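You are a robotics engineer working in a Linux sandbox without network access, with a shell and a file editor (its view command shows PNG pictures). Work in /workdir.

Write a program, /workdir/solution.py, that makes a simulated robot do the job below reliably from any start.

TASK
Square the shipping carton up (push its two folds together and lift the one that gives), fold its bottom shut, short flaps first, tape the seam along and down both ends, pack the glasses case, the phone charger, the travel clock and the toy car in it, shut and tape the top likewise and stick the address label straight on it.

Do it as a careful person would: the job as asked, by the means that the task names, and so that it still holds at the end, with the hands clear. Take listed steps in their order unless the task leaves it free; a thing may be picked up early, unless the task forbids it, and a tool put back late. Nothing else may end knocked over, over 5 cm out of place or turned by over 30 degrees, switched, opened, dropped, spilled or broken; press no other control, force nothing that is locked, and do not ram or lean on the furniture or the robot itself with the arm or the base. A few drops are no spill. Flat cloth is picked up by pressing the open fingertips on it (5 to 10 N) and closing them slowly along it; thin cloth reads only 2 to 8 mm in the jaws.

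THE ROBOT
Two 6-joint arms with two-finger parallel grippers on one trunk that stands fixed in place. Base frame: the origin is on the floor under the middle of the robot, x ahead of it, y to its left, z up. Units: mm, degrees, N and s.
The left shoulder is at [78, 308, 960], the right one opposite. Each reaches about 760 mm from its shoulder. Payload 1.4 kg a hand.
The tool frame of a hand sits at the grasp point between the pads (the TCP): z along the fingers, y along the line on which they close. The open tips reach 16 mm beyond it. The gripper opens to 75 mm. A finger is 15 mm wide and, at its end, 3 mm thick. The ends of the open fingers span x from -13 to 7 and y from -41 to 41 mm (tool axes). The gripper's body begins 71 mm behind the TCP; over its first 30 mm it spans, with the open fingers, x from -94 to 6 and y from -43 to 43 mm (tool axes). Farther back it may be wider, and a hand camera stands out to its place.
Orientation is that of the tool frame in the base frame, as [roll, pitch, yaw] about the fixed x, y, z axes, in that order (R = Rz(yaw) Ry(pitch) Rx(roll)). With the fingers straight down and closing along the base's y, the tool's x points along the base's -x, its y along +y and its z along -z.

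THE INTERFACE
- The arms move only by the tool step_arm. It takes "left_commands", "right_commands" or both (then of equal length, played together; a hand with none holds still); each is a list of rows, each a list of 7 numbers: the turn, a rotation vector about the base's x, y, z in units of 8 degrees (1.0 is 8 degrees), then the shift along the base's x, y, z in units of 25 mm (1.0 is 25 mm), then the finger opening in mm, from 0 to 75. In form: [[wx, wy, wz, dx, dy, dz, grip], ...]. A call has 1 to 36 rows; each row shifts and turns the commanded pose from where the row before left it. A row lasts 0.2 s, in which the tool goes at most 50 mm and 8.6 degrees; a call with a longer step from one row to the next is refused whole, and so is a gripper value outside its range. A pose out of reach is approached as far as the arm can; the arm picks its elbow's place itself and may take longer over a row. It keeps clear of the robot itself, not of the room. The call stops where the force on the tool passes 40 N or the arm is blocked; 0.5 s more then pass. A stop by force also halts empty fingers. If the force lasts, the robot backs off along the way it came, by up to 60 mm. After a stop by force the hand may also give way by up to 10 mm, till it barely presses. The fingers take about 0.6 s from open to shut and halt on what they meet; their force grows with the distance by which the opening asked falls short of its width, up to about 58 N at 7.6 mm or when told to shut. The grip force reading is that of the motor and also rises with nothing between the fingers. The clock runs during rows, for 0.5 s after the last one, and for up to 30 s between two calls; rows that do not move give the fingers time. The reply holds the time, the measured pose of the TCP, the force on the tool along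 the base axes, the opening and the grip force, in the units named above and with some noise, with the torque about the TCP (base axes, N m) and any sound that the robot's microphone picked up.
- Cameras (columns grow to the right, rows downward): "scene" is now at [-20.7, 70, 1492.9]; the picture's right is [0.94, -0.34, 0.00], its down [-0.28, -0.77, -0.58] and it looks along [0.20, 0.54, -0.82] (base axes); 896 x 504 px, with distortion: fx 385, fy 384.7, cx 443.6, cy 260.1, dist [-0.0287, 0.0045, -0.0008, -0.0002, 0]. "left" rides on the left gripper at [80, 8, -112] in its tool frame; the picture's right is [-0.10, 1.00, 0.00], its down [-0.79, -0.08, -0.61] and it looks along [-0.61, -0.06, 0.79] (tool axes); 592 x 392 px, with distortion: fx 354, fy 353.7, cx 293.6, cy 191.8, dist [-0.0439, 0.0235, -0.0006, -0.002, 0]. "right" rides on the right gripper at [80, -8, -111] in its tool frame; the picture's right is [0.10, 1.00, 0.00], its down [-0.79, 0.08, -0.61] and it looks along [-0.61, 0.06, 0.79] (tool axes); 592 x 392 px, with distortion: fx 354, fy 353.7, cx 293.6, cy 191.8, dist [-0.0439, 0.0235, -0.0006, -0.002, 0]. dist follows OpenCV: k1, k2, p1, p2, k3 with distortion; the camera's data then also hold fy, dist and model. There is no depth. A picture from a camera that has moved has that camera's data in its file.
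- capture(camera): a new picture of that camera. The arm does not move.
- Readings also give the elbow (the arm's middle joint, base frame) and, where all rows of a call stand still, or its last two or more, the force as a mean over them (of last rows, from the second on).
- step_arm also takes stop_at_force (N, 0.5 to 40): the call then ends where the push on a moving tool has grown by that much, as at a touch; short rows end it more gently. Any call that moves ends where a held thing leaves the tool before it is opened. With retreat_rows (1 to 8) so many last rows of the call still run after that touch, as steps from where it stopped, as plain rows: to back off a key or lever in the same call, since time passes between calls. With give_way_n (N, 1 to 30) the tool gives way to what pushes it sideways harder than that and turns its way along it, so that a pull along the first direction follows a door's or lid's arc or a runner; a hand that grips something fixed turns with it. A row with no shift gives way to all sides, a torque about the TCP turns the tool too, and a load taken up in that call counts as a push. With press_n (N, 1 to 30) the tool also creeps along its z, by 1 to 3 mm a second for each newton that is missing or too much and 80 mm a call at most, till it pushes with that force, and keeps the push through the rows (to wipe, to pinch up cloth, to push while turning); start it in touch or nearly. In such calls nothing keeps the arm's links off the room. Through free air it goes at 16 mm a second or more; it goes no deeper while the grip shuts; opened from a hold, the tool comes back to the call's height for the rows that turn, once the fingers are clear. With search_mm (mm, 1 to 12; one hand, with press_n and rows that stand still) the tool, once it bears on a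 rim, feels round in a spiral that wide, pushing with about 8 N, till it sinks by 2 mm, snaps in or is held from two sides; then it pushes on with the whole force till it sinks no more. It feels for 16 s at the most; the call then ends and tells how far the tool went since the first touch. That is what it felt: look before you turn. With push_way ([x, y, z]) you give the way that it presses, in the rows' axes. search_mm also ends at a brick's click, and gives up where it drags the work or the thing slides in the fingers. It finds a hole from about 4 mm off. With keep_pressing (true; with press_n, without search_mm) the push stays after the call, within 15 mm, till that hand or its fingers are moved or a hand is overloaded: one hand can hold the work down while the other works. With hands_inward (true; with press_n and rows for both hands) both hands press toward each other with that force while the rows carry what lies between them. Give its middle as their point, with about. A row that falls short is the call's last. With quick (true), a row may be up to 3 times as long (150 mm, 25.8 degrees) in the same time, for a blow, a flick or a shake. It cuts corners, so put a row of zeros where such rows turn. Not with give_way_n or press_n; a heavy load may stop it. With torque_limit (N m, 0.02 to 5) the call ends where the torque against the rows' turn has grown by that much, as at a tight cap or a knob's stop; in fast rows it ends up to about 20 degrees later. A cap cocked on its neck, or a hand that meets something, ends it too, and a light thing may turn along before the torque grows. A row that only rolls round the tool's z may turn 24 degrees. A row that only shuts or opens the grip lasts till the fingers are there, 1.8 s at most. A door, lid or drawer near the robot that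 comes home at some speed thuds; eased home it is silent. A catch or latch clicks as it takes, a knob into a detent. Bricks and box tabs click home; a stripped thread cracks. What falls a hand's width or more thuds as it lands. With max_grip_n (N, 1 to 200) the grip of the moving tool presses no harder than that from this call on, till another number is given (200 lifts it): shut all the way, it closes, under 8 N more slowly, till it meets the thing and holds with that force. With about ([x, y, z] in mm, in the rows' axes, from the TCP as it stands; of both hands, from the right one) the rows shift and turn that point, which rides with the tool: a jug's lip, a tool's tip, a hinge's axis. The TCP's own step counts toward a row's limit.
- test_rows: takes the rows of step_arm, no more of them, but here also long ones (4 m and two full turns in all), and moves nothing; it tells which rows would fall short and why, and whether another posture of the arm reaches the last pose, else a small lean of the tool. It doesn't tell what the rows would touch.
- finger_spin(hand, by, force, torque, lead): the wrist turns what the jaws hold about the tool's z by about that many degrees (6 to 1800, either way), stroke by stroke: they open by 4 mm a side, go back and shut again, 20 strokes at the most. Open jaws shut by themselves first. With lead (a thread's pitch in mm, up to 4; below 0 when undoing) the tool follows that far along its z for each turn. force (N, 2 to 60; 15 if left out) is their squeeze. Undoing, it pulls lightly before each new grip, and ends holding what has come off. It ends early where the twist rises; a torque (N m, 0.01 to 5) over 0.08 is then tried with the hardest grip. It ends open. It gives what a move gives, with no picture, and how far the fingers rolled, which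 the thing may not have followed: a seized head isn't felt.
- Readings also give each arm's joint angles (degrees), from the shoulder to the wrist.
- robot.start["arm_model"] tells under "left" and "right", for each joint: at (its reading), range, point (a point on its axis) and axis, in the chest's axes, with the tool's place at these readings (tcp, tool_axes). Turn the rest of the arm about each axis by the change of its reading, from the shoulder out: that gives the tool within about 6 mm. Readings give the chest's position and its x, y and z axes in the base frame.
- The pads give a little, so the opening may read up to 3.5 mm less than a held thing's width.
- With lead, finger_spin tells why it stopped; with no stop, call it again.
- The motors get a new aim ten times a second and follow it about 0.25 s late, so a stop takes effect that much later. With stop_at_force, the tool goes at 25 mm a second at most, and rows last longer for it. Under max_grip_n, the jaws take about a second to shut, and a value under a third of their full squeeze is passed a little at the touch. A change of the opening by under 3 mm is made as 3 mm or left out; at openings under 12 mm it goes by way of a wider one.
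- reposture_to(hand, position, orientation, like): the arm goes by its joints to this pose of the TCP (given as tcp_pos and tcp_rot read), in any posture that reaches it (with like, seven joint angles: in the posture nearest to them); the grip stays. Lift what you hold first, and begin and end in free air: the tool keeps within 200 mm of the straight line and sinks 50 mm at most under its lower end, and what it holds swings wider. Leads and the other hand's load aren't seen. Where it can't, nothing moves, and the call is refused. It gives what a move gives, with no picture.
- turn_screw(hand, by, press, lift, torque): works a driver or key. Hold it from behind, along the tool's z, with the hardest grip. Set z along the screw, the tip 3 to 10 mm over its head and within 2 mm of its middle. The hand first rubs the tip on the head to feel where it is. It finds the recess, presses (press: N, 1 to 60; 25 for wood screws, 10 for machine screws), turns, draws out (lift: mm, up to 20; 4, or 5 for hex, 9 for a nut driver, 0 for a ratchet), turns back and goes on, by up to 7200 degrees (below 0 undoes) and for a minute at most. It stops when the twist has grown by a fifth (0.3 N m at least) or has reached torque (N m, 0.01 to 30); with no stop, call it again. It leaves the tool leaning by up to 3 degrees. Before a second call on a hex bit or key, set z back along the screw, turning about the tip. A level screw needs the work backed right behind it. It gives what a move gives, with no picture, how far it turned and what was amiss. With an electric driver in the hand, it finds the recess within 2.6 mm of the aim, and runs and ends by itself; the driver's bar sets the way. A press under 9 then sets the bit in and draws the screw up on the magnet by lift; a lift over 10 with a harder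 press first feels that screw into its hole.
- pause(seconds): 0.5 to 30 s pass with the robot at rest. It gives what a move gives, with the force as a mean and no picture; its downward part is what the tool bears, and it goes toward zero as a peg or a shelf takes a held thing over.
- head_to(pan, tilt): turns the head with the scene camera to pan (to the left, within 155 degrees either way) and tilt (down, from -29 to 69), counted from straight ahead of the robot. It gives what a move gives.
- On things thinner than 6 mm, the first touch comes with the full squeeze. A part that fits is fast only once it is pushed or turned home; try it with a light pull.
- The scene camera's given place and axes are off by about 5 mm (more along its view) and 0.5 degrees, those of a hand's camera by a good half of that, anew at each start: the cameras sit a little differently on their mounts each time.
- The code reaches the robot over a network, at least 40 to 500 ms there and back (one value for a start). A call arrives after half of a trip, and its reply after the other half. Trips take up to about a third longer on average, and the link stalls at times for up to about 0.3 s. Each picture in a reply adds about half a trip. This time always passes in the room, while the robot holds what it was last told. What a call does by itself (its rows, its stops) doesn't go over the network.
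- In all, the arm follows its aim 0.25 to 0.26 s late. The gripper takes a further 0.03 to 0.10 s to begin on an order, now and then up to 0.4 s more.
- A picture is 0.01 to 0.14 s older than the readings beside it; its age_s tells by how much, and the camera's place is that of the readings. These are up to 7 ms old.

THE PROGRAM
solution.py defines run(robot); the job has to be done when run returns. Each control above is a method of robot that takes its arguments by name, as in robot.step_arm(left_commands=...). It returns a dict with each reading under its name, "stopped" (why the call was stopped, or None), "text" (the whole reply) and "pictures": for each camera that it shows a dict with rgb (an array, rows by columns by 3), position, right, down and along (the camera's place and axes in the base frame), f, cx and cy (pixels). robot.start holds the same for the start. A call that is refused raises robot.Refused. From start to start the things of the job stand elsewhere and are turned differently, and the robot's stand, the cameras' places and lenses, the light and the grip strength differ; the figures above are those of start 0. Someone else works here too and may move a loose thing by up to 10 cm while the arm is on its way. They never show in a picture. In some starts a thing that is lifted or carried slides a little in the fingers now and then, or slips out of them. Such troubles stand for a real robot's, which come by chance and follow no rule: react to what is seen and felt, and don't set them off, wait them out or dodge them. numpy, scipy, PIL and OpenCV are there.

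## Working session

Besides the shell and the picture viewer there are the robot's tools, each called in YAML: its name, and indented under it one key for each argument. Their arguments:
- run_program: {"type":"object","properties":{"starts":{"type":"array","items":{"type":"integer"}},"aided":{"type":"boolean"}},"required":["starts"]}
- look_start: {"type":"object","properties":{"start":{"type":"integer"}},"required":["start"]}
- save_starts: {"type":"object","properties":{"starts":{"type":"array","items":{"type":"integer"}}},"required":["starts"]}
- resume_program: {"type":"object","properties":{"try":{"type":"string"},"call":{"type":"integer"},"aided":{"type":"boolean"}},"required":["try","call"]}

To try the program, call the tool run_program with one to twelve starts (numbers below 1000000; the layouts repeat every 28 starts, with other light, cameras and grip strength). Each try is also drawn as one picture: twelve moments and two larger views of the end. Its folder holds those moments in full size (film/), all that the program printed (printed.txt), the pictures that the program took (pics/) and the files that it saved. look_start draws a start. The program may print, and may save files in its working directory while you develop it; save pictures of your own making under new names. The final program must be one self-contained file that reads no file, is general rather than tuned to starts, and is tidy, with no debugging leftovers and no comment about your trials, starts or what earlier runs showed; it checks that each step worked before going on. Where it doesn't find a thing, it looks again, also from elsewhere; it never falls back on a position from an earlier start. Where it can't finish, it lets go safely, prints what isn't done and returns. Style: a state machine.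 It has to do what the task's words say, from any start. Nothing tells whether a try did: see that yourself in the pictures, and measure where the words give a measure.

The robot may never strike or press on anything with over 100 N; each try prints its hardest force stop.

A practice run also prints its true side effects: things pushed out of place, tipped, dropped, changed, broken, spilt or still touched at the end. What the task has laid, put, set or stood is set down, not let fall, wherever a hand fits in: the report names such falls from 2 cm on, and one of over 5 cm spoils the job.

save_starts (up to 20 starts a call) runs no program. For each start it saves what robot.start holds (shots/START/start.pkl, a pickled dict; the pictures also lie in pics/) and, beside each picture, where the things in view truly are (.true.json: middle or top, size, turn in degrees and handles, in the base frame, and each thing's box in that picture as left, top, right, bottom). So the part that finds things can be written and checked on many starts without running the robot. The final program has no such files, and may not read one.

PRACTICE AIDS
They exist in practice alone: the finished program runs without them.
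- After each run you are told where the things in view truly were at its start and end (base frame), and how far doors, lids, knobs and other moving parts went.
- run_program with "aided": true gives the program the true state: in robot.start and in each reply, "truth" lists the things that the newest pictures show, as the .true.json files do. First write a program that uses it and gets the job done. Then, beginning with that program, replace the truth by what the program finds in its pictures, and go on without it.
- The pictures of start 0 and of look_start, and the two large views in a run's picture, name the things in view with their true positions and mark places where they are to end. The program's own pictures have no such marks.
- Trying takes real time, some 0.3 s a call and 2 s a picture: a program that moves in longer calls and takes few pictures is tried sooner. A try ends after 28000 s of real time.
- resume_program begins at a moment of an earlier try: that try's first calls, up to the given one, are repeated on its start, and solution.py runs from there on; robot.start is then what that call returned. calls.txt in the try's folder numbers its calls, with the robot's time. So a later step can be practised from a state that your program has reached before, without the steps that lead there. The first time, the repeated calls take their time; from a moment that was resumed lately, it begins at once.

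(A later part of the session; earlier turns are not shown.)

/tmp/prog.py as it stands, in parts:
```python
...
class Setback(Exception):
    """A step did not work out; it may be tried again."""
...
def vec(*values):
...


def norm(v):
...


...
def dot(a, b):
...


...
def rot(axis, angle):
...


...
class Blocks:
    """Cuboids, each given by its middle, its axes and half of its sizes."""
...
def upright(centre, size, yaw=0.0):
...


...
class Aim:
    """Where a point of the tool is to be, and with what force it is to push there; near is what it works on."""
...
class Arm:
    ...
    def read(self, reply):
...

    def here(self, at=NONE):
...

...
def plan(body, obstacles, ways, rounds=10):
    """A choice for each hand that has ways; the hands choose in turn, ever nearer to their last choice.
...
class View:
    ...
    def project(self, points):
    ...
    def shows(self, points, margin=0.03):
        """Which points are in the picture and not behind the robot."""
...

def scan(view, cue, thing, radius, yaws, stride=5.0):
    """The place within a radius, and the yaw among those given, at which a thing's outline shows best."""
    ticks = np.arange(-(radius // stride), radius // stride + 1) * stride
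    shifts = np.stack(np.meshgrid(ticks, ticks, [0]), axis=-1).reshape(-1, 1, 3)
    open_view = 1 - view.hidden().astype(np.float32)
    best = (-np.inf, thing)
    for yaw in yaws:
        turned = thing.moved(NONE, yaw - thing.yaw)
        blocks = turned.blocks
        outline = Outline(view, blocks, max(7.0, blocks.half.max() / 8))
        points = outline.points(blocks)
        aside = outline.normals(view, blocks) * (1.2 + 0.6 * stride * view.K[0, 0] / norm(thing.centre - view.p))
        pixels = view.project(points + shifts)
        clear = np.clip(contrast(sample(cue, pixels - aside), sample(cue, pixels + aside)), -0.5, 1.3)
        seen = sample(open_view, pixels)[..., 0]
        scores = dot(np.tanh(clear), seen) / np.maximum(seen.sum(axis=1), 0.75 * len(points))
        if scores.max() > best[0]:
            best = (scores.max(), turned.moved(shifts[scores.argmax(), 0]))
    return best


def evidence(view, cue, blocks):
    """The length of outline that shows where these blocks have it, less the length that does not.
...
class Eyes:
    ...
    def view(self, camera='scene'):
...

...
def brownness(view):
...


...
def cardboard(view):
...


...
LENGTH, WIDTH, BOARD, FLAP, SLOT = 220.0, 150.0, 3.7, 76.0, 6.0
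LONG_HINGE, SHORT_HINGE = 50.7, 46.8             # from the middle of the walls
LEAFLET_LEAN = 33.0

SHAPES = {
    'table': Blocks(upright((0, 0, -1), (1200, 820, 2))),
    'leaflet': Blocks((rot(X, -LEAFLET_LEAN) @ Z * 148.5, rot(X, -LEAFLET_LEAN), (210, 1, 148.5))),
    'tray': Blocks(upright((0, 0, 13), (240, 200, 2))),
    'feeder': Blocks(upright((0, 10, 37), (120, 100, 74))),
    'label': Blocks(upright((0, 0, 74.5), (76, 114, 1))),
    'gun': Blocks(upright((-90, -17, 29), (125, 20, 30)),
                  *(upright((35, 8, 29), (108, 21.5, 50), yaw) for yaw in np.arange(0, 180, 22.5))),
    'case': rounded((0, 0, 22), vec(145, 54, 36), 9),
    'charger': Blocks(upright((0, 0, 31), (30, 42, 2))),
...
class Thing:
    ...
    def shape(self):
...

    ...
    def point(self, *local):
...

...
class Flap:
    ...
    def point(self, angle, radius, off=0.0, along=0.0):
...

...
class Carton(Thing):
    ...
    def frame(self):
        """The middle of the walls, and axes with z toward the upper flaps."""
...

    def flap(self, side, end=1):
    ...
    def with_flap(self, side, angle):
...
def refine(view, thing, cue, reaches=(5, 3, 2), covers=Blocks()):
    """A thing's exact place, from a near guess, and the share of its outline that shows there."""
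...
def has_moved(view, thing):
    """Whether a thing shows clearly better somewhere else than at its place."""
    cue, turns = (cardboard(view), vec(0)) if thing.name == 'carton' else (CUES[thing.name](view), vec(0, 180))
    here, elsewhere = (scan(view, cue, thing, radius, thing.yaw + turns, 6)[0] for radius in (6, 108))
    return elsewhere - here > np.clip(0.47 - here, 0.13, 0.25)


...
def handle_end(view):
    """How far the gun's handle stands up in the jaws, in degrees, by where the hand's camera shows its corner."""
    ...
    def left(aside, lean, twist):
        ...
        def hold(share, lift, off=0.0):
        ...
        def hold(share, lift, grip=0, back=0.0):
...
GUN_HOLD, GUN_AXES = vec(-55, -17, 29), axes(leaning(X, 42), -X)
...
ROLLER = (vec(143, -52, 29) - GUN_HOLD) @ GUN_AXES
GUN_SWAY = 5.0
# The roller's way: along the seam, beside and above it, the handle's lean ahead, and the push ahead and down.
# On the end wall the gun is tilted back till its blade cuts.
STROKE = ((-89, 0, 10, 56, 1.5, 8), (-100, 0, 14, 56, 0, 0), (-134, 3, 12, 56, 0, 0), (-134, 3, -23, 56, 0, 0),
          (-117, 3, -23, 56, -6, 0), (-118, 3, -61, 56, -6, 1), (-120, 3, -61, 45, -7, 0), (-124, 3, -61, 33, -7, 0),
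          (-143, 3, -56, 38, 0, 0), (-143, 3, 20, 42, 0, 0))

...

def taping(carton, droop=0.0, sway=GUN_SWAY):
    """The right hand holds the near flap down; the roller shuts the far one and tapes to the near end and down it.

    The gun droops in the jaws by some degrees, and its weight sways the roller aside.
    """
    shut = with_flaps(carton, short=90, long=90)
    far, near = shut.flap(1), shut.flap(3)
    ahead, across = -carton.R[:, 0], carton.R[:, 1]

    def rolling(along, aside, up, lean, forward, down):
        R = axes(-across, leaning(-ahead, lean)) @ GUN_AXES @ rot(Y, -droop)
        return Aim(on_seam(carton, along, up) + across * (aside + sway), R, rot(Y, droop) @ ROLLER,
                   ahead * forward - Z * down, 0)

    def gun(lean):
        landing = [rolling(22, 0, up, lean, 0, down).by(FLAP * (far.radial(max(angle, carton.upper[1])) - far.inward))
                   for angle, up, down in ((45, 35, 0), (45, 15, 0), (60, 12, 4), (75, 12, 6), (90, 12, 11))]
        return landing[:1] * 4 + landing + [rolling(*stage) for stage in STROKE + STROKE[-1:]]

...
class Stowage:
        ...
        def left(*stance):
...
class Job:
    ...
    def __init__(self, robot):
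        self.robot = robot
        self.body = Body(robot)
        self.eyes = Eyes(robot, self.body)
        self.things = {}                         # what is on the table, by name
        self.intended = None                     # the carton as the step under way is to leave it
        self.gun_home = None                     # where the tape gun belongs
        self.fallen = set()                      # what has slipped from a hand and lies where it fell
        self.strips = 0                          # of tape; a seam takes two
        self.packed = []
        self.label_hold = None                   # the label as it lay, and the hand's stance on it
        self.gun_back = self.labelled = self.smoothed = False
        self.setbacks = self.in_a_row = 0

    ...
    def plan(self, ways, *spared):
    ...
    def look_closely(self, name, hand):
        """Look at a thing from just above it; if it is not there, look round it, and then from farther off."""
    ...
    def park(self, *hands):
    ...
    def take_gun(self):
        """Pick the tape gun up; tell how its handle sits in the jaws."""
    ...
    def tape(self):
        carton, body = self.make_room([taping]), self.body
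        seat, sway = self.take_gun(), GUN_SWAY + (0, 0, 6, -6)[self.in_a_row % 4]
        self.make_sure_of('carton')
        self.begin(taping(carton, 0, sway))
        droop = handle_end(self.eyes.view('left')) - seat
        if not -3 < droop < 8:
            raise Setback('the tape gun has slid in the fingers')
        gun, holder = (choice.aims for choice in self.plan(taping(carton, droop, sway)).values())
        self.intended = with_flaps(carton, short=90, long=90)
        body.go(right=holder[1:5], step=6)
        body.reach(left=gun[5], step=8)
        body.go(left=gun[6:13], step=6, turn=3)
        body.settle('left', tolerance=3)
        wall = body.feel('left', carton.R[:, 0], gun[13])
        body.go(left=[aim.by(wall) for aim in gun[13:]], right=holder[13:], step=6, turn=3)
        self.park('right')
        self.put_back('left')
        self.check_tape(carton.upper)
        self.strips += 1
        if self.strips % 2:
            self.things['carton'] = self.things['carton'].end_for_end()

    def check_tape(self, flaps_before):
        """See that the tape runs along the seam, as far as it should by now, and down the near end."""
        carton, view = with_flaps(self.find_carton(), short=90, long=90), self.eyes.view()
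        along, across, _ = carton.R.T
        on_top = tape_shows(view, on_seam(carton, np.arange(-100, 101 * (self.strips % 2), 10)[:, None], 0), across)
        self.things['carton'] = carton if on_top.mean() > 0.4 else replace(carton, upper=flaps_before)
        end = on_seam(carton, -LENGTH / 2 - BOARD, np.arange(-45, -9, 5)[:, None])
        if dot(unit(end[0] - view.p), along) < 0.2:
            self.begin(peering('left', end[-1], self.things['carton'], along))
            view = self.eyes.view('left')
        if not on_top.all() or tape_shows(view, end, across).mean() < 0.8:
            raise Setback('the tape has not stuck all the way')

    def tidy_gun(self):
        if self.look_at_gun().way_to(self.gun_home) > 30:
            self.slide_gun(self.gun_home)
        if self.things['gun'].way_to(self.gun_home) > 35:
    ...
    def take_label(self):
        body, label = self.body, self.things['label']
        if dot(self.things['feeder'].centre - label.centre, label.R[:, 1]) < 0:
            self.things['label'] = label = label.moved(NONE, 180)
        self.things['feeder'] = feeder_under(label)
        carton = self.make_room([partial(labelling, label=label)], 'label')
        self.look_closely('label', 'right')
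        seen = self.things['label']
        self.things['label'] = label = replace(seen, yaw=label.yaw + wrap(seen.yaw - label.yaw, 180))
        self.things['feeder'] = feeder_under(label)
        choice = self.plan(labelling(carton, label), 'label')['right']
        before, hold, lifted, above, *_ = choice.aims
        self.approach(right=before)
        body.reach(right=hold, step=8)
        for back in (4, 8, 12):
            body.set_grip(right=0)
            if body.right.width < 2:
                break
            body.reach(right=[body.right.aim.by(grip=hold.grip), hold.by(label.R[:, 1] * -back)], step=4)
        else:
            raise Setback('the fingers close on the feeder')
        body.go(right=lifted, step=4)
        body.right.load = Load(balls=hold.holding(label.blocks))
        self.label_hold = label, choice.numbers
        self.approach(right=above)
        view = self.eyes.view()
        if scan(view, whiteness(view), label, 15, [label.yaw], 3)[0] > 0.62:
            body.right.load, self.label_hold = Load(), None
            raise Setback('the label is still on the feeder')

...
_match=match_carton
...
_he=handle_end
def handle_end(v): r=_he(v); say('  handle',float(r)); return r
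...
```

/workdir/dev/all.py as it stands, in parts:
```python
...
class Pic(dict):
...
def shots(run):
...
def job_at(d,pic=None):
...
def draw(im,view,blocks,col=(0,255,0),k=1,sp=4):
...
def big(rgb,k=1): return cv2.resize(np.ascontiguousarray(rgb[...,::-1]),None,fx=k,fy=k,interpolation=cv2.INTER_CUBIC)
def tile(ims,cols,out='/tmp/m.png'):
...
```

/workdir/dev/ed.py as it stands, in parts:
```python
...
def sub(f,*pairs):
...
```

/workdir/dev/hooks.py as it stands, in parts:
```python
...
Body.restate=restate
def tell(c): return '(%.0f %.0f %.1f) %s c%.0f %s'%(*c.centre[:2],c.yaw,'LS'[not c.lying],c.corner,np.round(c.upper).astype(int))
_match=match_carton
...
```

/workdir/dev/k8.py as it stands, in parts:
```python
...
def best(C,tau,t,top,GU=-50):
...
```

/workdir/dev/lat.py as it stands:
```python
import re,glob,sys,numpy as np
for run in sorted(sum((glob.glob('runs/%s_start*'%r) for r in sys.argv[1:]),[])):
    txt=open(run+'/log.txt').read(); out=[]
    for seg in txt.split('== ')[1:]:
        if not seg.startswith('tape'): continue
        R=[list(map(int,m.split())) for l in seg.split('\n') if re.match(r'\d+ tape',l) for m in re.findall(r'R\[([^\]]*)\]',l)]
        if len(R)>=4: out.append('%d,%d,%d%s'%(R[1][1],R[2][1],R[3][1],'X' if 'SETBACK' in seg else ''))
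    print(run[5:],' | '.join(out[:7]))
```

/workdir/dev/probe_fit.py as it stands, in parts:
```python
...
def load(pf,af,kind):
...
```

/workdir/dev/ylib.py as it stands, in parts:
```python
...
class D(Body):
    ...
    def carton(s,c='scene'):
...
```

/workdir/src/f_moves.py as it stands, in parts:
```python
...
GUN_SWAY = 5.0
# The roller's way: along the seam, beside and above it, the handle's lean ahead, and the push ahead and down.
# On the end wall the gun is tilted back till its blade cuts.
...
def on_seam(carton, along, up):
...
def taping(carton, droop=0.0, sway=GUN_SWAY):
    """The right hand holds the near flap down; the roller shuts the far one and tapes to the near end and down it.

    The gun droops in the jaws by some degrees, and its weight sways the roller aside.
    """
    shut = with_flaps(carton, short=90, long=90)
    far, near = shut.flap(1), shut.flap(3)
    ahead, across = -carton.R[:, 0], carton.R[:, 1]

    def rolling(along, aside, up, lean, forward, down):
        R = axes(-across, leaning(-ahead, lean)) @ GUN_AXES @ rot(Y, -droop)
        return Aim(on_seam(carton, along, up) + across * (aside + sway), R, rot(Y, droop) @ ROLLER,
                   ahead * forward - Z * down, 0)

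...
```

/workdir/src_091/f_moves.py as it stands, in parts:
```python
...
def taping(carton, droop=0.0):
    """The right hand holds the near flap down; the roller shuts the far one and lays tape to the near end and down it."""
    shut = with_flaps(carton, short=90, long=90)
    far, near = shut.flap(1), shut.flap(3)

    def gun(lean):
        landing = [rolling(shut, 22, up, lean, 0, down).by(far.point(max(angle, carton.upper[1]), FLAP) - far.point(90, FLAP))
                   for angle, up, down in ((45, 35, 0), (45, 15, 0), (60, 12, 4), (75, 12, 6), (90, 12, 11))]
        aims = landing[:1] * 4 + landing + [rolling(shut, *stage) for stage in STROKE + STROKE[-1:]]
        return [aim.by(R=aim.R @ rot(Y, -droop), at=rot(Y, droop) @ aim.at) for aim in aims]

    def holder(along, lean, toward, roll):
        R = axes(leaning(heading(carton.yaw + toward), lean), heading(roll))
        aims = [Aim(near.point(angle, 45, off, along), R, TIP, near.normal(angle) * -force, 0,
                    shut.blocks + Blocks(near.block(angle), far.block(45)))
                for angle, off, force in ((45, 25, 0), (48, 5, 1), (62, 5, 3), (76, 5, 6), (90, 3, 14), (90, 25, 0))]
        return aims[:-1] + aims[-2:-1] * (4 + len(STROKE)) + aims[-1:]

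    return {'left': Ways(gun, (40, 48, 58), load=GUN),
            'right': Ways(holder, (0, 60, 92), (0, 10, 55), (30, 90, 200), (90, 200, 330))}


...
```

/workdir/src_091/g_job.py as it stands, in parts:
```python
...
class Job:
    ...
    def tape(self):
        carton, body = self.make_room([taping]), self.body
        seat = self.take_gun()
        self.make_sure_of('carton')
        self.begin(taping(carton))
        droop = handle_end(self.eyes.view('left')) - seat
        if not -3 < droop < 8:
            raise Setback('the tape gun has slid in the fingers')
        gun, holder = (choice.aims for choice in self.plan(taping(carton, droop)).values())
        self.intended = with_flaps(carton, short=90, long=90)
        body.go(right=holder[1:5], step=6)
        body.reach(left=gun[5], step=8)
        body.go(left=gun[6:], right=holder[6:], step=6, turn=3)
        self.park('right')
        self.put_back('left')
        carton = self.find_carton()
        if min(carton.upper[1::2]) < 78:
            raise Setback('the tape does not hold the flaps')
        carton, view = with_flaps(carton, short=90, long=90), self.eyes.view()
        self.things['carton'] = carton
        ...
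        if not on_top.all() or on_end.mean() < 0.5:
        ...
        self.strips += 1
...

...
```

```bash
cd /workdir && cat > /tmp/e.py <<'E'
exec(open('/workdir/dev/ed.py').read())
sub('e_things',"""LEAFLET_LEAN = 33.0
""","""LEAFLET_LEAN = 33.0
TAPE_ROLL = Blocks(*(upright((35, 8, 29), (108, 21.5, 50), yaw) for yaw in np.arange(0, 180, 22.5)))
""","""    'gun': Blocks(upright((-90, -17, 29), (125, 20, 30)),
                  *(upright((35, 8, 29), (108, 21.5, 50), yaw) for yaw in np.arange(0, 180, 22.5))),
""","""    'gun': Blocks(upright((-90, -17, 29), (125, 20, 30))) + TAPE_ROLL,
""")
sub('f_moves',"GUN_SWAY = 5.0\n","",
'''def taping(carton, droop=0.0, sway=GUN_SWAY):''','''def gun_errors(view, hold, carton):
    """By how many degrees the gun droops in the jaws, and how far aside the seam lies, as their camera shows."""
    def placed(shape, changes):
        R = hold.R @ rot(Y, changes[2]) @ GUN_AXES.T
        return shape.placed(hold.tcp + R @ (changes * (1, 1, 0) - GUN_HOLD), R)

    changes, (share,) = fit_edges(lambda by: [(view, placed(TAPE_ROLL, by))], [brownness(view)], vec(3, 3, 6),
                                  (20, 12, 6, 3), spacing=2)
    if share < 0.25 or not -7 < changes[2] < 8:
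        raise Setback('the tape gun has slid in the fingers')
    seen = refine(view, carton, cardboard(view), (14, 8, 5, 3), placed(SHAPES['gun'], changes))[0]
    return changes[2], dot(seen.point(-LENGTH / 2, 0, 0) - carton.centre, carton.R[:, 1])


def taping(carton, droop=0.0, offset=0.0):''',
"The gun droops in the jaws by some degrees, and its weight sways the roller aside.","The gun droops in the jaws by some degrees, and the seam lies aside by some offset.",
"(aside + sway)","(aside + offset)",
"""STROKE = ((-89, 0, 10, 56, 1.5, 8), (-100, 0, 14, 56, 0, 0), (-134, 3, 12, 56, 0, 0), (-134, 3, -23, 56, 0, 0),
          (-117, 3, -23, 56, -6, 0), (-118, 3, -61, 56, -6, 1), (-120, 3, -61, 45, -7, 0), (-124, 3, -61, 33, -7, 0),
          (-143, 3, -56, 38, 0, 0), (-143, 3, 20, 42, 0, 0))""",
"""STROKE = ((-89, -4, 10, 56, 1.5, 8), (-100, -4, 14, 56, 0, 0), (-134, -2, 12, 56, 0, 0), (-134, -2, -23, 56, 0, 0),
          (-117, -2, -23, 56, -6, 0), (-118, -2, -61, 56, -6, 1), (-120, -2, -61, 45, -7, 0),
          (-124, -2, -61, 33, -7, 0), (-143, -2, -56, 38, 0, 0), (-143, -2, 20, 42, 0, 0))""",
"rolling(22, 0, up,","rolling(22, -4, up,")
sub('g_job',"""        seat, sway = self.take_gun(), GUN_SWAY + (0, 0, 6, -6)[self.in_a_row % 4]
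""","""        seat = self.take_gun()
""","taping(carton, 0, sway))\n","taping(carton))\n",
"""        droop = handle_end(self.eyes.view('left')) - seat
        if not -3 < droop < 8:
            raise Setback('the tape gun has slid in the fingers')
        gun, holder = (choice.aims for choice in self.plan(taping(carton, droop, sway)).values())
""","""        view = self.eyes.view('left')
        if not -3 < handle_end(view) - seat < 8:
            raise Setback('the tape gun has slid in the fingers')
        droop, offset = gun_errors(view, body.left.here(), carton)
        offset += (0, 6, -6)[self.bad_strips % 3]
        gun, holder = (choice.aims for choice in self.plan(taping(carton, droop, offset)).values())
""","""            raise Setback('the tape has not stuck""","""            self.bad_strips += 1
            raise Setback('the tape has not stuck""",
"""        self.strips = 0                          # of tape; a seam takes two
""","""        self.strips = self.bad_strips = 0        # of tape; a seam takes two
""")
sub('f_moves',"""not -7 < changes[2] < 8:
        raise Setback('the tape gun has slid in the fingers')""","""not -7 < changes[2] < 8:
        raise Setback('the tape gun sits badly in the hand')""")
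E
python3 /tmp/e.py; cat > dev/lat3.py <<'E'
exec(open('/workdir/dev/all.py').read())
D=[d for d in pickle.load(open('/tmp/lat.pkl','rb')) if d[0][:3]!='094']
F=[];last='';_f=fit_edges
def fit_edges(*a,**k):
    r=_f(*a,**k); SH.append(r[1][0]); return r
ims=[]
for name,n,R,miss,pic,st,pic0,st0,bad in D:
    v0=job_at(st0,Pic(pic0)).eyes.view('left'); seat=_he(v0); SH=[]
    j=job_at(st,Pic(pic)); v=j.eyes.view('left'); he=_he(v); c=j.things['carton']; here=j.body.left.here()
    if name!=last: print('\n'+name[-2:],end=' '); last=name
    try: dr,off=gun_errors(v,here,c)
    except Setback: print('SB',SH,end=' '); ims.append(big(Pic(pic)['rgb'])); continue
    if SH[0]<.4: ims.append(big(Pic(pic)['rgb']))
    sway=5+(0,0,6,-6)[j.in_a_row%4]; dl=lambda d:(here.R@(rot(Y,d)@ROLLER-ROLLER))@c.R[:,1]
    new=np.mean(R[2:4,1])-sway+dl(he-seat)-dl(dr)+off-5
    F.append(new); print('%.0f(%.1f %.2f)'%(new,dr,SH[0]),end=' ')
print(np.mean(F),np.std(F),min(F),max(F)); ims and tile(ims[:4],2)
E
python3 dev/lat3.py
```

```text
65 8(-6.4 0.38) 3(-5.5 0.37) 14(-5.8 0.43) 10(-4.6 0.49) 
67 16(-6.3 0.57) 2(-5.0 0.39) 9(-4.1 0.62) 11(-6.8 0.60) 
68 8(-2.6 0.54) -2(-4.9 0.55) 2(-5.0 0.42) -9(-4.8 0.57) -8(-3.7 0.61) 
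70 0(-5.7 0.39) -10(-3.6 0.60) -11(-4.9 0.56) -11(-4.1 0.58) 
71 -3(-0.0 0.65) -2(-0.8 0.60) -3(-0.8 0.61) -13(-0.8 0.59) 
73 1(1.0 0.70) -8(-1.4 0.60) -5(-2.3 0.67) 8(-2.9 0.56) -6(-0.9 0.54) -6(-2.3 0.59) 
74 5(-1.1 0.63) -3(2.8 0.73) -1(-0.6 0.62) -3(1.2 0.51) 
75 6(-4.0 0.63) 6(-5.6 0.43) 12(-5.0 0.61) 15(-5.9 0.42) 
76 -4(0.7 0.60) -14(3.8 0.82) -4(1.4 0.88) -6(-1.0 0.79) -0(-0.7 0.71) 
77 3(-1.9 0.64) -1(1.0 0.71) 4(-1.3 0.64) 4(-2.8 0.64) 
79 6(-1.2 0.62) -3(-2.3 0.64) -8(2.3 0.80) -11(-0.7 0.60) 4(-2.8 0.56) 
80 4(-3.7 0.64) 9(-3.6 0.62) 3(0.4 0.54) 4(-3.7 0.62) 
81 1(0.6 0.86) 2(1.7 0.78) -1(0.7 0.84) 5(1.3 0.78) 4(-0.1 0.80) -0(1.5 0.77) 3(0.2 0.75) 1(0.3 0.81) 5(-1.0 0.54) 5(-0.3 0.86) -3(0.7 0.85) 0(1.0 0.82) 2(0.7 0.80) 0(1.7 0.84) -5(3.6 0.81) 1(0.5 0.85) 2(0.4 0.77) 
82 6(-1.6 0.79) 7(-2.5 0.76) 10(-3.4 0.68) 3(-0.7 0.76) -0(-1.8 0.75) 
83 1(-2.1 0.61) 8(-2.2 0.61) -3(-2.4 0.61) 4(-3.9 0.57) 
85 12(-3.7 0.53) 10(-5.1 0.50) 4(-2.4 0.58) 7(-4.3 0.47) 
86 3(-1.5 0.82) -0(-1.5 0.83) 9(-4.8 0.41) 5(-2.2 0.67) 
87 SB [np.float64(0.112)] 4(-4.2 0.33) SB [np.float64(0.16260162601626016)] 4(-3.9 0.26) 
88 6(-3.2 0.51) 2(-2.8 0.64) 10(-3.9 0.53) 
89 3(0.8 0.80) 7(-0.6 0.78) 9(-0.4 0.81) 13(-2.4 0.81) 1(-0.1 0.80) 1.9347917420595453 6.381230009598978 -14.049164991543172 15.675938842350568
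```

```bash
cd /workdir && cat > /tmp/e.py <<'E'
exec(open('/workdir/dev/ed.py').read())
s=open('src/f_moves.py').read(); a=s.index('def gun_errors'); b=s.index('def taping')
open('src/f_moves.py','w').write(s[:a]+'''def seam_offset(view, hold, carton):
    """How far aside the roller has to go to meet the seam, by where the hand's camera shows the gun and the carton.

    The gun pivots in the jaws, and its roller is twice as far from them as its roll.
    """
    R = hold.R @ GUN_AXES.T
    origin = hold.tcp - R @ GUN_HOLD
    shift, (share,) = fit_edges(lambda shift: [(view, TAPE_ROLL.placed(origin + R @ shift, R))], [brownness(view)],
                                vec(3, 3, 10), (22, 12, 6, 3), spacing=2)
    if share < 0.2:
        raise Setback('the tape gun sits badly in the hand')
    seen = refine(view, carton, cardboard(view), (14, 8, 5, 3), SHAPES['gun'].placed(origin, R))[0]
    return dot(seen.point(-LENGTH / 2, 0, 0) - carton.centre - 2 * R @ shift, carton.R[:, 1])


'''+s[b:])
sub('f_moves',"def taping(carton, droop=0.0, offset=0.0):","def taping(carton, offset=0.0):",
'''near end and down it.

    The gun droops in the jaws by some degrees, and the seam lies aside by some offset.
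    """''','''near end and down it."""''',
""" @ GUN_AXES @ rot(Y, -droop)
        return Aim(on_seam(carton, along, up) + across * (aside + offset), R, rot(Y, droop) @ ROLLER,
                   ahead * forward - Z * down, 0)""",""" @ GUN_AXES
        return Aim(on_seam(carton, along, up) + across * (offset + GUN_SWAY), R, ROLLER, ahead * forward - Z * down, 0)""",
"def rolling(along, aside, up,","def rolling(along, up,","rolling(22, -4, up,","rolling(22, up,",
"""# The roller's way: along the seam, beside and above it,""","""GUN_SWAY = -5.0                                  # across the seam, from its weight on the wrist
# The roller's way: along the seam and above it,""",
"""STROKE = ((-89, -4, 10, 56, 1.5, 8), (-100, -4, 14, 56, 0, 0), (-134, -2, 12, 56, 0, 0), (-134, -2, -23, 56, 0, 0),
          (-117, -2, -23, 56, -6, 0), (-118, -2, -61, 56, -6, 1), (-120, -2, -61, 45, -7, 0),
          (-124, -2, -61, 33, -7, 0), (-143, -2, -56, 38, 0, 0), (-143, -2, 20, 42, 0, 0))""",
"""STROKE = ((-89, 10, 56, 1.5, 8), (-100, 14, 56, 0, 0), (-134, 12, 56, 0, 0), (-134, -23, 56, 0, 0),
          (-117, -23, 56, -6, 0), (-118, -61, 56, -6, 1), (-120, -61, 45, -7, 0), (-124, -61, 33, -7, 0),
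          (-143, -56, 38, 0, 0), (-143, 20, 42, 0, 0))""")
sub('g_job',"if not -3 < handle_end(view) - seat < 8:","if not -3 < handle_end(view) - seat < 5:",
"""        droop, offset = gun_errors(view, body.left.here(), carton)
        offset += (0, 6, -6)[self.bad_strips % 3]
""","""        offset = seam_offset(view, body.left.here(), carton) + (0, 6, -6)[self.bad_strips % 3]
""","taping(carton, droop, offset)","taping(carton, offset)")
sub('dev/lat3.py',"dr,off=gun_errors(v,here,c)","dr,off=0,seam_offset(v,here,c)","(new,dr,SH[0])","(new,off,SH[0])","%.1f %.2f","%.0f %.1f")
E
python3 /tmp/e.py; python3 dev/lat3.py
```

```text
65 -2(11 0.8) -6(9 0.7) 5(10 0.7) 3(7 0.8) 
67 6(13 0.6) -8(9 0.7) 0(5 0.8) -1(9 0.7) 
68 2(10 0.8) -11(8 0.7) -9(11 0.7) -17(11 0.7) -15(9 0.7) 
70 -3(16 0.9) -9(14 0.9) -13(13 0.8) -10(13 0.8) 
71 -3(7 0.6) -3(1 0.6) -6(4 0.6) -16(4 0.7) 
73 3(6 0.7) -12(1 0.7) -10(3 0.7) 1(7 0.7) -6(6 0.5) -11(5 0.5) 
74 2(2 0.3) 6(-4 0.5) -2(1 0.7) 1(1 0.5) 
75 -2(10 0.8) -5(11 0.6) 1(12 0.7) 4(11 0.7) 
76 -3(8 0.6) -17(-13 0.5) -3(2 0.9) -6(7 0.8) -2(5 0.7) 
77 -1(6 0.7) 3(5 0.6) 0(4 0.7) -0(6 0.7) 
79 6(5 0.6) -6(2 0.7) -2(-3 0.6) -13(-3 0.6) -1(1 0.7) 
80 -3(10 0.8) 3(7 0.7) 3(0 0.5) -2(7 0.7) 
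81 2(-2 0.9) 6(-6 0.6) -0(-10 0.8) 7(-3 0.8) 3(-0 0.8) 1(-3 0.7) 4(-3 0.8) 2(-6 0.8) 3(-3 0.7) 3(0 0.9) -2(-4 0.8) 2(-2 0.8) 3(-0 0.8) 3(-6 0.8) -1(-12 0.8) 1(-5 0.8) 2(-3 0.7) 
82 6(13 0.9) -0(7 0.7) 1(9 0.7) 3(6 0.9) 0(12 0.9) 
83 -4(8 0.7) 4(8 0.8) -9(4 0.8) -2(10 0.8) 
85 3(8 0.7) 1(9 0.6) -1(5 0.7) 1(14 0.6) 
86 5(11 0.8) 0(8 0.9) 2(11 0.8) 3(6 0.8) 
87 4(9 0.7) 5(12 0.8) -3(13 0.7) 2(12 0.7) 
88 6(16 0.9) 4(13 0.9) 4(9 0.7) 
89 7(7 0.8) 5(5 0.8) 9(5 0.8) 7(5 0.8) -0(4 0.8) -0.9782498834076003 5.781194432114052 -17.177079741266287 8.850067129928025
```

View /tmp/m.png

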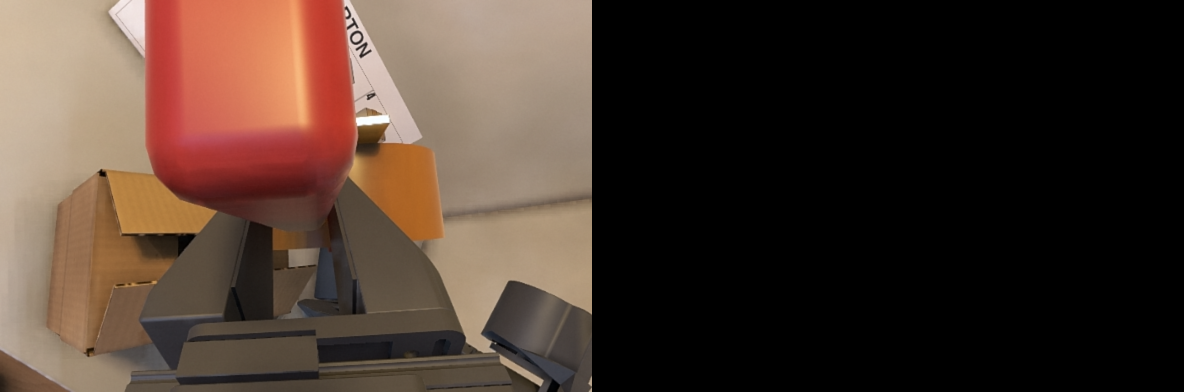

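```bash
cd /workdir && cat > /tmp/e.py <<'E'
exec(open('/workdir/dev/ed.py').read())
sub('f_moves',"GUN_SWAY = -5.0 ","GUN_SWAY = -3.0 ")
sub('d_sight','''def scan(view, cue, thing, radius, yaws, stride=5.0):
    """The place within a radius, and the yaw among those given, at which a thing's outline shows best."""''',
'''def scan(view, cue, thing, radius, yaws, stride=5.0, in_sight=0.75):
    """The place within a radius, and the yaw among those given, at which a thing's outline shows best.

    Its score is the lower, the further the share of the outline that the robot leaves in sight falls short.
    """''',"0.75 * len(points)","in_sight * len(points)")
sub('e_things',"""    here, elsewhere = (scan(view, cue, thing, radius, thing.yaw + turns, 6)[0] for radius in (6, 108))
""","""    here = scan(view, cue, thing, 6, thing.yaw + turns, 6, in_sight=0.3)[0]
    elsewhere = scan(view, cue, thing, 108, thing.yaw + turns, 6)[0]
""")
sub('g_job',"""        self.look_closely('label', 'right')
""","""        self.park('left')
        self.look_closely('label', 'right')
""")
E
python3 /tmp/e.py
cat > dev/moved.py <<'E'
exec(open('/workdir/dev/all.py').read())
for run in sorted(sum((glob.glob('runs/%s_start*'%r) for r in sys.argv[1:]),[])):
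    for e in shots(run):
        if 'make_sure_of' not in e[5] or e[1]!='scene' or 'take_gun' in e[5] or 'slide_gun' in e[5]: continue
        j=job_at(e[3],e[2]); v=j.eyes.view(); c=j.things['carton']; cue=cardboard(v)
        h0,h=(scan(v,cue,c,6,[c.yaw],6,s)[0] for s in (.75,.3)); el=scan(v,cue,c,108,[c.yaw],6)[0]
        T=[t for t in e[4] if t['name']=='shipping carton']
        err=min(norm(((c.flap(k).hinge+c.flap(k,-1).hinge)/2-T[0]['centre'])[:2]) for k in (1,3)) if T else -1
        m=el-h-np.clip(.47-h,.13,.25)
        if m>-.12 or err>19: print(run[5:],e[0],e[6],'%.2f %.2f %.2f margin %.2f err %.0f'%(h0,h,el,m,err))
E
python3 dev/moved.py 095 100
```

```text
095_start75 440 fold_short_flaps 0.61 0.66 0.67 margin -0.11 err 23
100_start81 945 tape 0.68 0.68 0.78 margin -0.03 err 13
100_start81 967 tape 0.61 0.67 0.68 margin -0.12 err 29
100_start82 624 tape 0.73 0.73 0.79 margin -0.08 err 12
100_start83 628 stick_label 0.43 0.43 0.61 margin 0.05 err 42
```

```bash
cd /workdir && cat runs/100_start79/printed.txt; grep -n "^== " runs/100_start79/log.txt | tr '\n' ' ' | sed 's/ t [0-9.]* cpu [0-9.]*//g'; echo; awk '/== fold_short_flaps/{n++} n>=1&&n<=3' runs/100_start79/log.txt | awk '/== fold_long/{exit} 1' | grep -v -E "reco|back " | cut -c1-200 | head -90
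```

```text
139 fold_short_flaps a short flap still stands up
171 fold_short_flaps a short flap still stands up
620 tape the arm was stopped (out of reach)
1:== look_round 0 6:== calibrate 12 19:== square_up 59 40:== tip_over 96 46:== fold_short_flaps 106 71:== recover 139 78:== fold_short_flaps 147 99:== recover 171 106:== fold_short_flaps 179 133:== fold_long_flaps 213 161:== tape 245 193:== tape 304 229:== tip_over 367 239:== tip_over 387 245:== pack 395 258:== pack 422 275:== pack 461 288:== pack 487 302:== fold_short_flaps 512 323:== fold_long_flaps 539 352:== tape 572 380:== recover 620 389:== tape 635 416:== tape 680 452:== tidy_gun 739 455:== take_label 743 466:== stick_label 770 474:== smooth_label 786 479:== stop end 806 1977.8 
== fold_short_flaps 106 t 216.3 cpu 36.7
  plan l 25/23 [  5 -42   0   0   0] r 25/24 [ 0 21  0  0  0]
113 perf l -4,1,-2 p0 w40 r -1,-1,-2 p0 w40  C=441,-28,866/-122/90
  seen 115 (496 -70 -122.6) S c90 [0 0 0 0] -> (493 -70 -122.5) S c90 [0 0 0 0] 0.90 err [-13.  -1.   1.] -0.5 
  seen 115 (496 -70 -122.6) S c86 [0 0 0 0] -> (493 -70 -122.5) S c90 [0 0 0 0] 0.90 err [-13.  -1.   1.] -0.5 
  plan l 16/14 [12 36  0] r 18/17 [ 11 -21   0]
122 insi l -3,-3,-1 p2 w75 r 4,6,4 p2 w75 lbf=3 rbf=4 rw=88 C=442,-27,866/-122/90
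123 insi l -2,0,1 p4 w75 r 3,4,5 p3 w75 lbf=12 rbf=15 rw=88 C=443,-27,866/-122/90
124 insi l 1,4,4 p4 w75 r 3,2,7 p3 w75 lbf=20 rbf=27 rw=88 C=443,-28,866/-122/90
125 insi l -3,-2,1 p5 w75 r 4,2,8 p3 w75 lbf=44 rbf=40 rw=88 C=444,-28,866/-122/90
126 insi l -5,-4,-2 p5 w75 r 6,5,7 p4 w75 lbf=62 rbf=55 rw=88 C=444,-28,866/-122/90
127 insi l -4,-3,1 p4 w75 r 7,7,6 p4 w75 lbf=73 rbf=69 rw=88 C=444,-28,866/-122/90
128 insi l -4,-2,-1 p4 w75 r 7,7,5 p5 w75 rbf=83 rw=88 C=443,-28,866/-122/90
129 insi l -4,-5,6 p3 w60 r 7,5,4 p5 w60 lbf=113 rbf=115 rw=88 C=444,-28,866/-122/90
130 insi l -4,-3,1 p4 w60 r 5,4,-1 p5 w60 lbf=119 rbf=120 rw=88 C=443,-27,866/-122/90
131 insi l -5,-3,-2 p4 w40 r 3,3,0 p5 w40 lbf=142 rbf=141 rw=88 C=442,-27,866/-122/90
132 insi l -4,0,-4 p4 w29 r 0,1,-4 p5 w30 lbf=153 rbf=152 rw=88 C=441,-28,866/-122/90
133 insi l -5,0,-7 p3 w18 r -4,0,-7 p4 w20 lbf=165 rbf=163 rw=88 C=440,-27,866/-122/90
134 insi l -5,-1,-5 p2 w34 r -2,1,-4 p3 w35 lbf=153 rbf=150 rw=88 C=440,-28,866/-122/90
135 insi l -3,-6,2 p0 w64 r 3,3,6 p0 w64 lbf=119 rbf=116 rw=87 C=444,-25,866/-123/90
136 insi l 0,-3,6 p0 w75 r 1,3,3 p0 w74 lbf=101 rbf=102 rw=87 C=444,-24,866/-123/90
137 insi l 0,-1,2 p0 w75 r 2,3,6 p0 w74 lbf=101 rbf=102 rw=87 C=444,-24,866/-123/90
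  seen 139 (493 -70 -122.5) S c90 [89  0 89  0] -> (492 -69 -124.6) S c90 [42  0 98  0] 0.82 err [-16.  -1.   1.] -1.6 
  seen 139 (493 -70 -122.5) S c90 [0 0 0 0] -> (494 -69 -123.7) S c89 [0 0 0 0] 0.67 err [-13.  -1.   1.] -0.7 
SETBACK a short flap still stands up ['fold_short_flaps']
  restate l [ 3. -1. -7.] False
  seen 147 (492 -69 -124.6) S c90 [42  0 98  0] -> (492 -69 -124.6) S c90 [42  0 98  0] 0.85 err [-16.  -1.   1.] -1.6 
== fold_short_flaps 147 t 315.0 cpu 90.8
  plan l 14/12 [13 37  0] r 18/17 [ 11 -21   0]
154 insi l -10,-8,-1 p2 w75 r 4,7,5 p2 w74 lbf=101 rbf=102 rw=87 C=444,-24,866/-123/90
155 insi l -16,-10,-5 p3 w75 r 7,11,6 p3 w74 lbf=101 rbf=102 rw=87 C=444,-24,866/-123/90
156 insi l -17,-8,-9 p3 w75 r 6,10,4 p3 w74 lbf=101 rbf=102 rw=87 C=444,-24,866/-123/90
157 insi l -15,-4,-12 p3 w75 r 3,6,1 p3 w74 lbf=101 rbf=102 rw=87 C=444,-24,866/-123/90
158 insi l -13,1,-17 p3 w75 r -2,3,-3 p3 w74 lbf=101 rbf=102 rw=87 C=444,-24,866/-123/90
159 insi l -11,5,-22 p3 w75 r -6,-1,-7 p3 w74 lbf=101 rbf=102 rw=87 C=444,-24,866/-123/90
160 insi l -8,7,-17 p3 w75 r -11,-5,-8 p3 w74 lbf=110 rbf=100 rw=87 C=445,-24,866/-123/90
161 insi l -5,3,-5 p2 w60 r -1,0,5 p2 w60 lbf=128 rbf=121 rw=87 C=446,-24,866/-123/90
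162 insi l -5,0,1 p2 w40 r 3,2,6 p3 w40 lbf=141 rbf=140 rw=87 C=446,-24,866/-123/90
163 insi l -5,0,-1 p2 w40 r 2,3,3 p4 w40 lbf=142 rbf=142 rw=87 C=446,-24,866/-123/90
164 insi l -5,1,-3 p2 w30 r 1,1,-1 p4 w30 lbf=152 rbf=150 rw=87 C=445,-26,866/-122/90
165 insi l -5,1,-7 p2 w19 r -1,0,-5 p4 w19 lbf=164 rbf=163 rw=86 C=444,-26,866/-123/90
166 insi l -5,1,-5 p2 w35 r -1,0,-3 p3 w34 lbf=154 rbf=153 rw=86 C=444,-26,866/-123/90
167 insi l -2,-2,1 p0 w64 r 4,2,6 p0 w64 lbf=120 rbf=118 rw=87 C=449,-22,866/-124/90
168 insi l 1,1,5 p0 w74 r 0,2,4 p0 w75 lbf=99 rbf=100 rw=87 C=449,-21,866/-124/90
169 insi l -1,1,2 p0 w74 r 0,0,7 p0 w75 lbf=99 rbf=100 rw=87 C=449,-21,866/-124/90
  seen 171 (492 -69 -124.6) S c90 [89  0 89  0] -> (496 -67 -125.8) S c90 [42  0 97  0] 0.85 err [-16.  -1.   1.] -1.8 
  seen 171 (492 -69 -124.6) S c90 [42  0 98  0] -> (496 -67 -125.8) S c90 [41  0 98  0] 0.85 err [-16.  -1.   1.] -1.8 
SETBACK a short flap still stands up ['fold_short_flaps']
  restate l [ 2. -0. -1.] False
  seen 179 (496 -67 -125.8) S c90 [41  0 98  0] -> (496 -67 -125.8) S c90 [42  0 98  0] 0.85 err [-16.  -1.   1.] -1.8 
== fold_short_flaps 179 t 363.6 cpu 95.3
  plan l 15/11 [ 37 -38   0] r 14/12 [ 38 -17   0]
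190 perf l 3,-3,7 p0 w74 r -1,2,-1 p0 w75 lbf=94 rbf=94 rw=87 C=353,-118,866/-54/90
  seen 193 (405 -78 -56.5) S c90 [42  0 98  0] -> (406 -78 -54.2) S c90 [94  0 98  0] 0.64 err [-9. -5.  1.] -0.2 
  seen 193 (496 -67 -125.8) S c90 [42  0 98  0] -> (482 -94 -138.0) S c90 [88  0 98  0] 0.32 err [77. 81.  1.] -84.0 
  seen 193 (405 -78 -56.5) S c90 [42  0 98  0] -> (406 -78 -54.2) S c90 [94  0 98  0] 0.64 err [-9. -5.  1.] -0.2 
  seen 193 (496 -67 -125.8) S c90 [42  0 98  0] -> (428 -70 -144.4) S c90 [12  0 98  0] 0.55 err [ 30. 110.   1.] -90.4 
  plan l 18/17 [ 11 -21   0] r 18/17 [ 11 -22   0]
197 insi l 4,-7,3 p2 w74 r -8,6,2 p2 w75 lbf=94 rbf=94 rw=87 C=353,-118,866/-54/90
198 insi l 9,-11,4 p3 w74 r -13,9,-1 p3 w75 lbf=94 rbf=94 rw=87 C=353,-118,866/-54/90
199 insi l 8,-10,1 p3 w74 r -12,9,-4 p3 w75 lbf=94 rbf=94 rw=87 C=353,-118,866/-54/90
200 insi l 3,-5,-3 p3 w74 r -10,5,-6 p3 w75 lbf=94 rbf=94 rw=87 C=353,-118,866/-54/90
201 insi l 0,-2,-5 p3 w74 r -10,2,-8 p3 w75 lbf=94 rbf=94 rw=87 C=353,-118,866/-54/90
202 insi l -4,4,-10 p3 w74 r -7,-2,-9 p3 w75 lbf=94 rbf=94 rw=87 C=353,-118,866/-54/90
203 insi l -7,8,-11 p3 w74 r -6,-5,-10 p3 w75 lbf=103 rbf=100 rw=87 C=353,-118,866/-54/90
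204 insi l -2,2,-2 p2 w60 r -3,-2,-1 p2 w60 lbf=126 rbf=124 rw=87 C=353,-117,866/-54/90
205 insi l 2,-2,3 p2 w40 r -4,1,-2 p2 w40 lbf=141 rbf=142 rw=87 C=353,-117,866/-54/90
206 insi l 0,0,-1 p2 w30 r -2,-1,-2 p2 w29 lbf=150 rbf=152 rw=86 C=353,-116,866/-53/90
207 insi l -2,1,-4 p2 w18 r -3,0,-4 p2 w19 lbf=163 rbf=162 rw=85 C=351,-115,866/-53/90
208 insi l 0,-1,-1 p2 w34 r -3,0,-3 p2 w34 lbf=149 rbf=151 rw=85 C=351,-115,866/-53/90
209 insi l 0,-1,2 p0 w64 r -3,3,0 p0 w64 lbf=121 rbf=121 rw=87 C=353,-119,866/-53/90
210 insi l -3,2,0 p0 w75 r -1,1,-2 p0 w74 lbf=102 rbf=102 rw=87 C=353,-119,866/-53/90
211 insi l -2,1,2 p0 w75 r 0,0,-1 p0 w74 lbf=102 rbf=102 rw=87 C=353,-119,866/-53/90
  seen 213 (406 -78 -54.2) S c90 [89  0 89  0] -> (404 -78 -53.7) S c90 [99  0 38  0] 0.66 err [-10.  -4.   1.] -0.7 
  seen 213 (406 -78 -54.2) S c90 [94  0 98  0] -> (404 -77 -53.8) S c90 [94  0 98  0] 0.60 err [-11.  -3.   1.] -0.8 
  seen 213 (406 -78 -54.2) S c90 [89  0 89  0] -> (404 -78 -53.7) S c90 [99  0 38  0] 0.66 err [-10.  -4.   1.] -0.7 
  seen 213 (406 -78 -54.2) S c90 [94  0 98  0] -> (404 -77 -53.8) S c90 [94  0 98  0] 0.60 err [-11.  -3.   1.] -0.8 
```

```bash
cd /workdir && cat > /tmp/a.py <<'E'
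exec(open('/workdir/dev/all.py').read())
ims=[]
for run in sorted(glob.glob('runs/100_start*')+glob.glob('runs/095_start*')):
  S=shots(run)
  for e in S:
    if e[6]!='fold_short_flaps' or 'find_carton' not in e[5] or 'shift_carton' in e[5] or e[1]!='scene': continue
    j=job_at(e[3],e[2]); v=j.eyes.view(); c,sh=_match(v,j.intended,36,12); cue=cardboard(v); out=[]
    for side in (0,2):
        A=np.arange(-6,100,4); E=np.array([evidence(v,cue,c.with_flap(side,a).blocks) for a in A]); k=E[A<62].argmax()
        out.append('%d:%.0f up%.0f'%(A[k],E[k]-E[(A>70)&(A<90)].max(),E[A<12].max()-E[(A>70)&(A<90)].max()))
    print(run[-2:],e[0],'%.0f'%c.yaw,np.round(c.upper[::2]),*out,end=' | ' if len(S)and e[0]<300 else '\n')
    if run[-2:]=='79' and e[0] in(139,213):
        im=big(e[2]['rgb'],3); draw(im,v,c.blocks,k=3); x,y=(v.project(c.frame[0])*3).astype(int); ims.append(im[y-280:y+240,x-280:x+280])
tile(ims,2)
E
python3 /tmp/a.py
```

```text
65 159 -72 [86. 96.] 6:-22 up-22 14:-39 up-64 | 65 511 -37 [79. 77.] 30:-46 up-108 58:-3 up-91
67 149 -70 [86. 87.] 10:-41 up-41 10:-40 up-40 | 67 513 -66 [78. 77.] 26:-42 up-97 58:-4 up-66
68 132 -113 [91. 95.] 54:-5 up-62 30:-40 up-102 | 68 533 -48 [75. 82.] 30:-42 up-132 58:-5 up-89
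70 134 -71 [82. 95.] 58:-30 up-30 2:-33 up-33 | 71 166 -104 [86. 89.] 54:-8 up-74 34:-35 up-71 | 71 458 -28 [73. 78.] 30:-43 up-116 58:-3 up-82
73 128 -81 [88. 82.] 14:-26 up-39 6:-30 up-30 | 73 483 -76 [74. 84.] 26:-38 up-89 58:-4 up-48
74 135 -68 [86. 86.] 10:-38 up-38 2:-49 up-49 | 74 497 -14 [88. 85.] 34:-55 up-140 42:-3 up-107
75 145 -110 [77. 93.] 58:-1 up-48 30:-32 up-77 | 75 469 -48 [74. 79.] 30:-31 up-50 58:-3 up-51
76 147 -115 [88. 92.] 54:-2 up-70 34:-46 up-56 | 76 554 -41 [74. 86.] 34:-39 up-123 42:-7 up-93
77 163 -61 [93. 86.] 22:-49 up-53 58:-3 up-17 | 77 514 -41 [75. 85.] 30:-43 up-103 58:-5 up-69
79 139 -125 [42. 98.] 46:9 up-38 30:-16 up-72 | 79 171 -126 [42. 97.] 46:3 up-47 30:-19 up-70 | 79 213 -54 [99. 38.] 6:-18 up-18 38:29 up-41 | 79 539 -31 [74. 85.] 34:-43 up-113 42:-5 up-93
80 148 -68 [84. 94.] 6:-30 up-30 18:-34 up-78 | 80 520 -31 [76. 85.] 26:-42 up-106 58:-1 up-74
81 138 -78 [87. 84.] 14:-28 up-63 58:-49 up-54 | 81 897 -41 [78. 82.] 38:-26 up-66 34:-4 up-68
82 173 -111 [74. 91.] 58:-0 up-36 30:-38 up-91 | 82 574 -75 [80. 81.] 22:-30 up-86 58:-4 up-28
83 131 -90 [82. 90.] 6:-28 up-28 14:-37 up-65 | 83 452 -46 [76. 83.] 34:-60 up-106 46:-3 up-79
85 150 -52 [95. 94.] 30:-30 up-84 46:-3 up-69 | 85 541 -51 [87. 84.] 38:-23 up-56 34:-5 up-49
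86 144 -66 [87. 86.] 10:-26 up-26 14:-42 up-58 | 86 542 -59 [77. 87.] 18:-26 up-81 2:-34 up-34
87 127 -110 [82. 93.] 54:0 up-50 30:-40 up-99 | 87 463 -46 [76. 87.] 30:-44 up-99 58:-7 up-84
88 157 -69 [80. 94.] -2:-9 up-9 18:-31 up-51 | 88 509 -40 [72. 79.] 30:-35 up-91 58:-1 up-62
89 115 -107 [94. 98.] 58:-2 up-45 26:-43 up-66 | 89 469 -30 [88. 87.] 34:-40 up-77 42:-4 up-74
```

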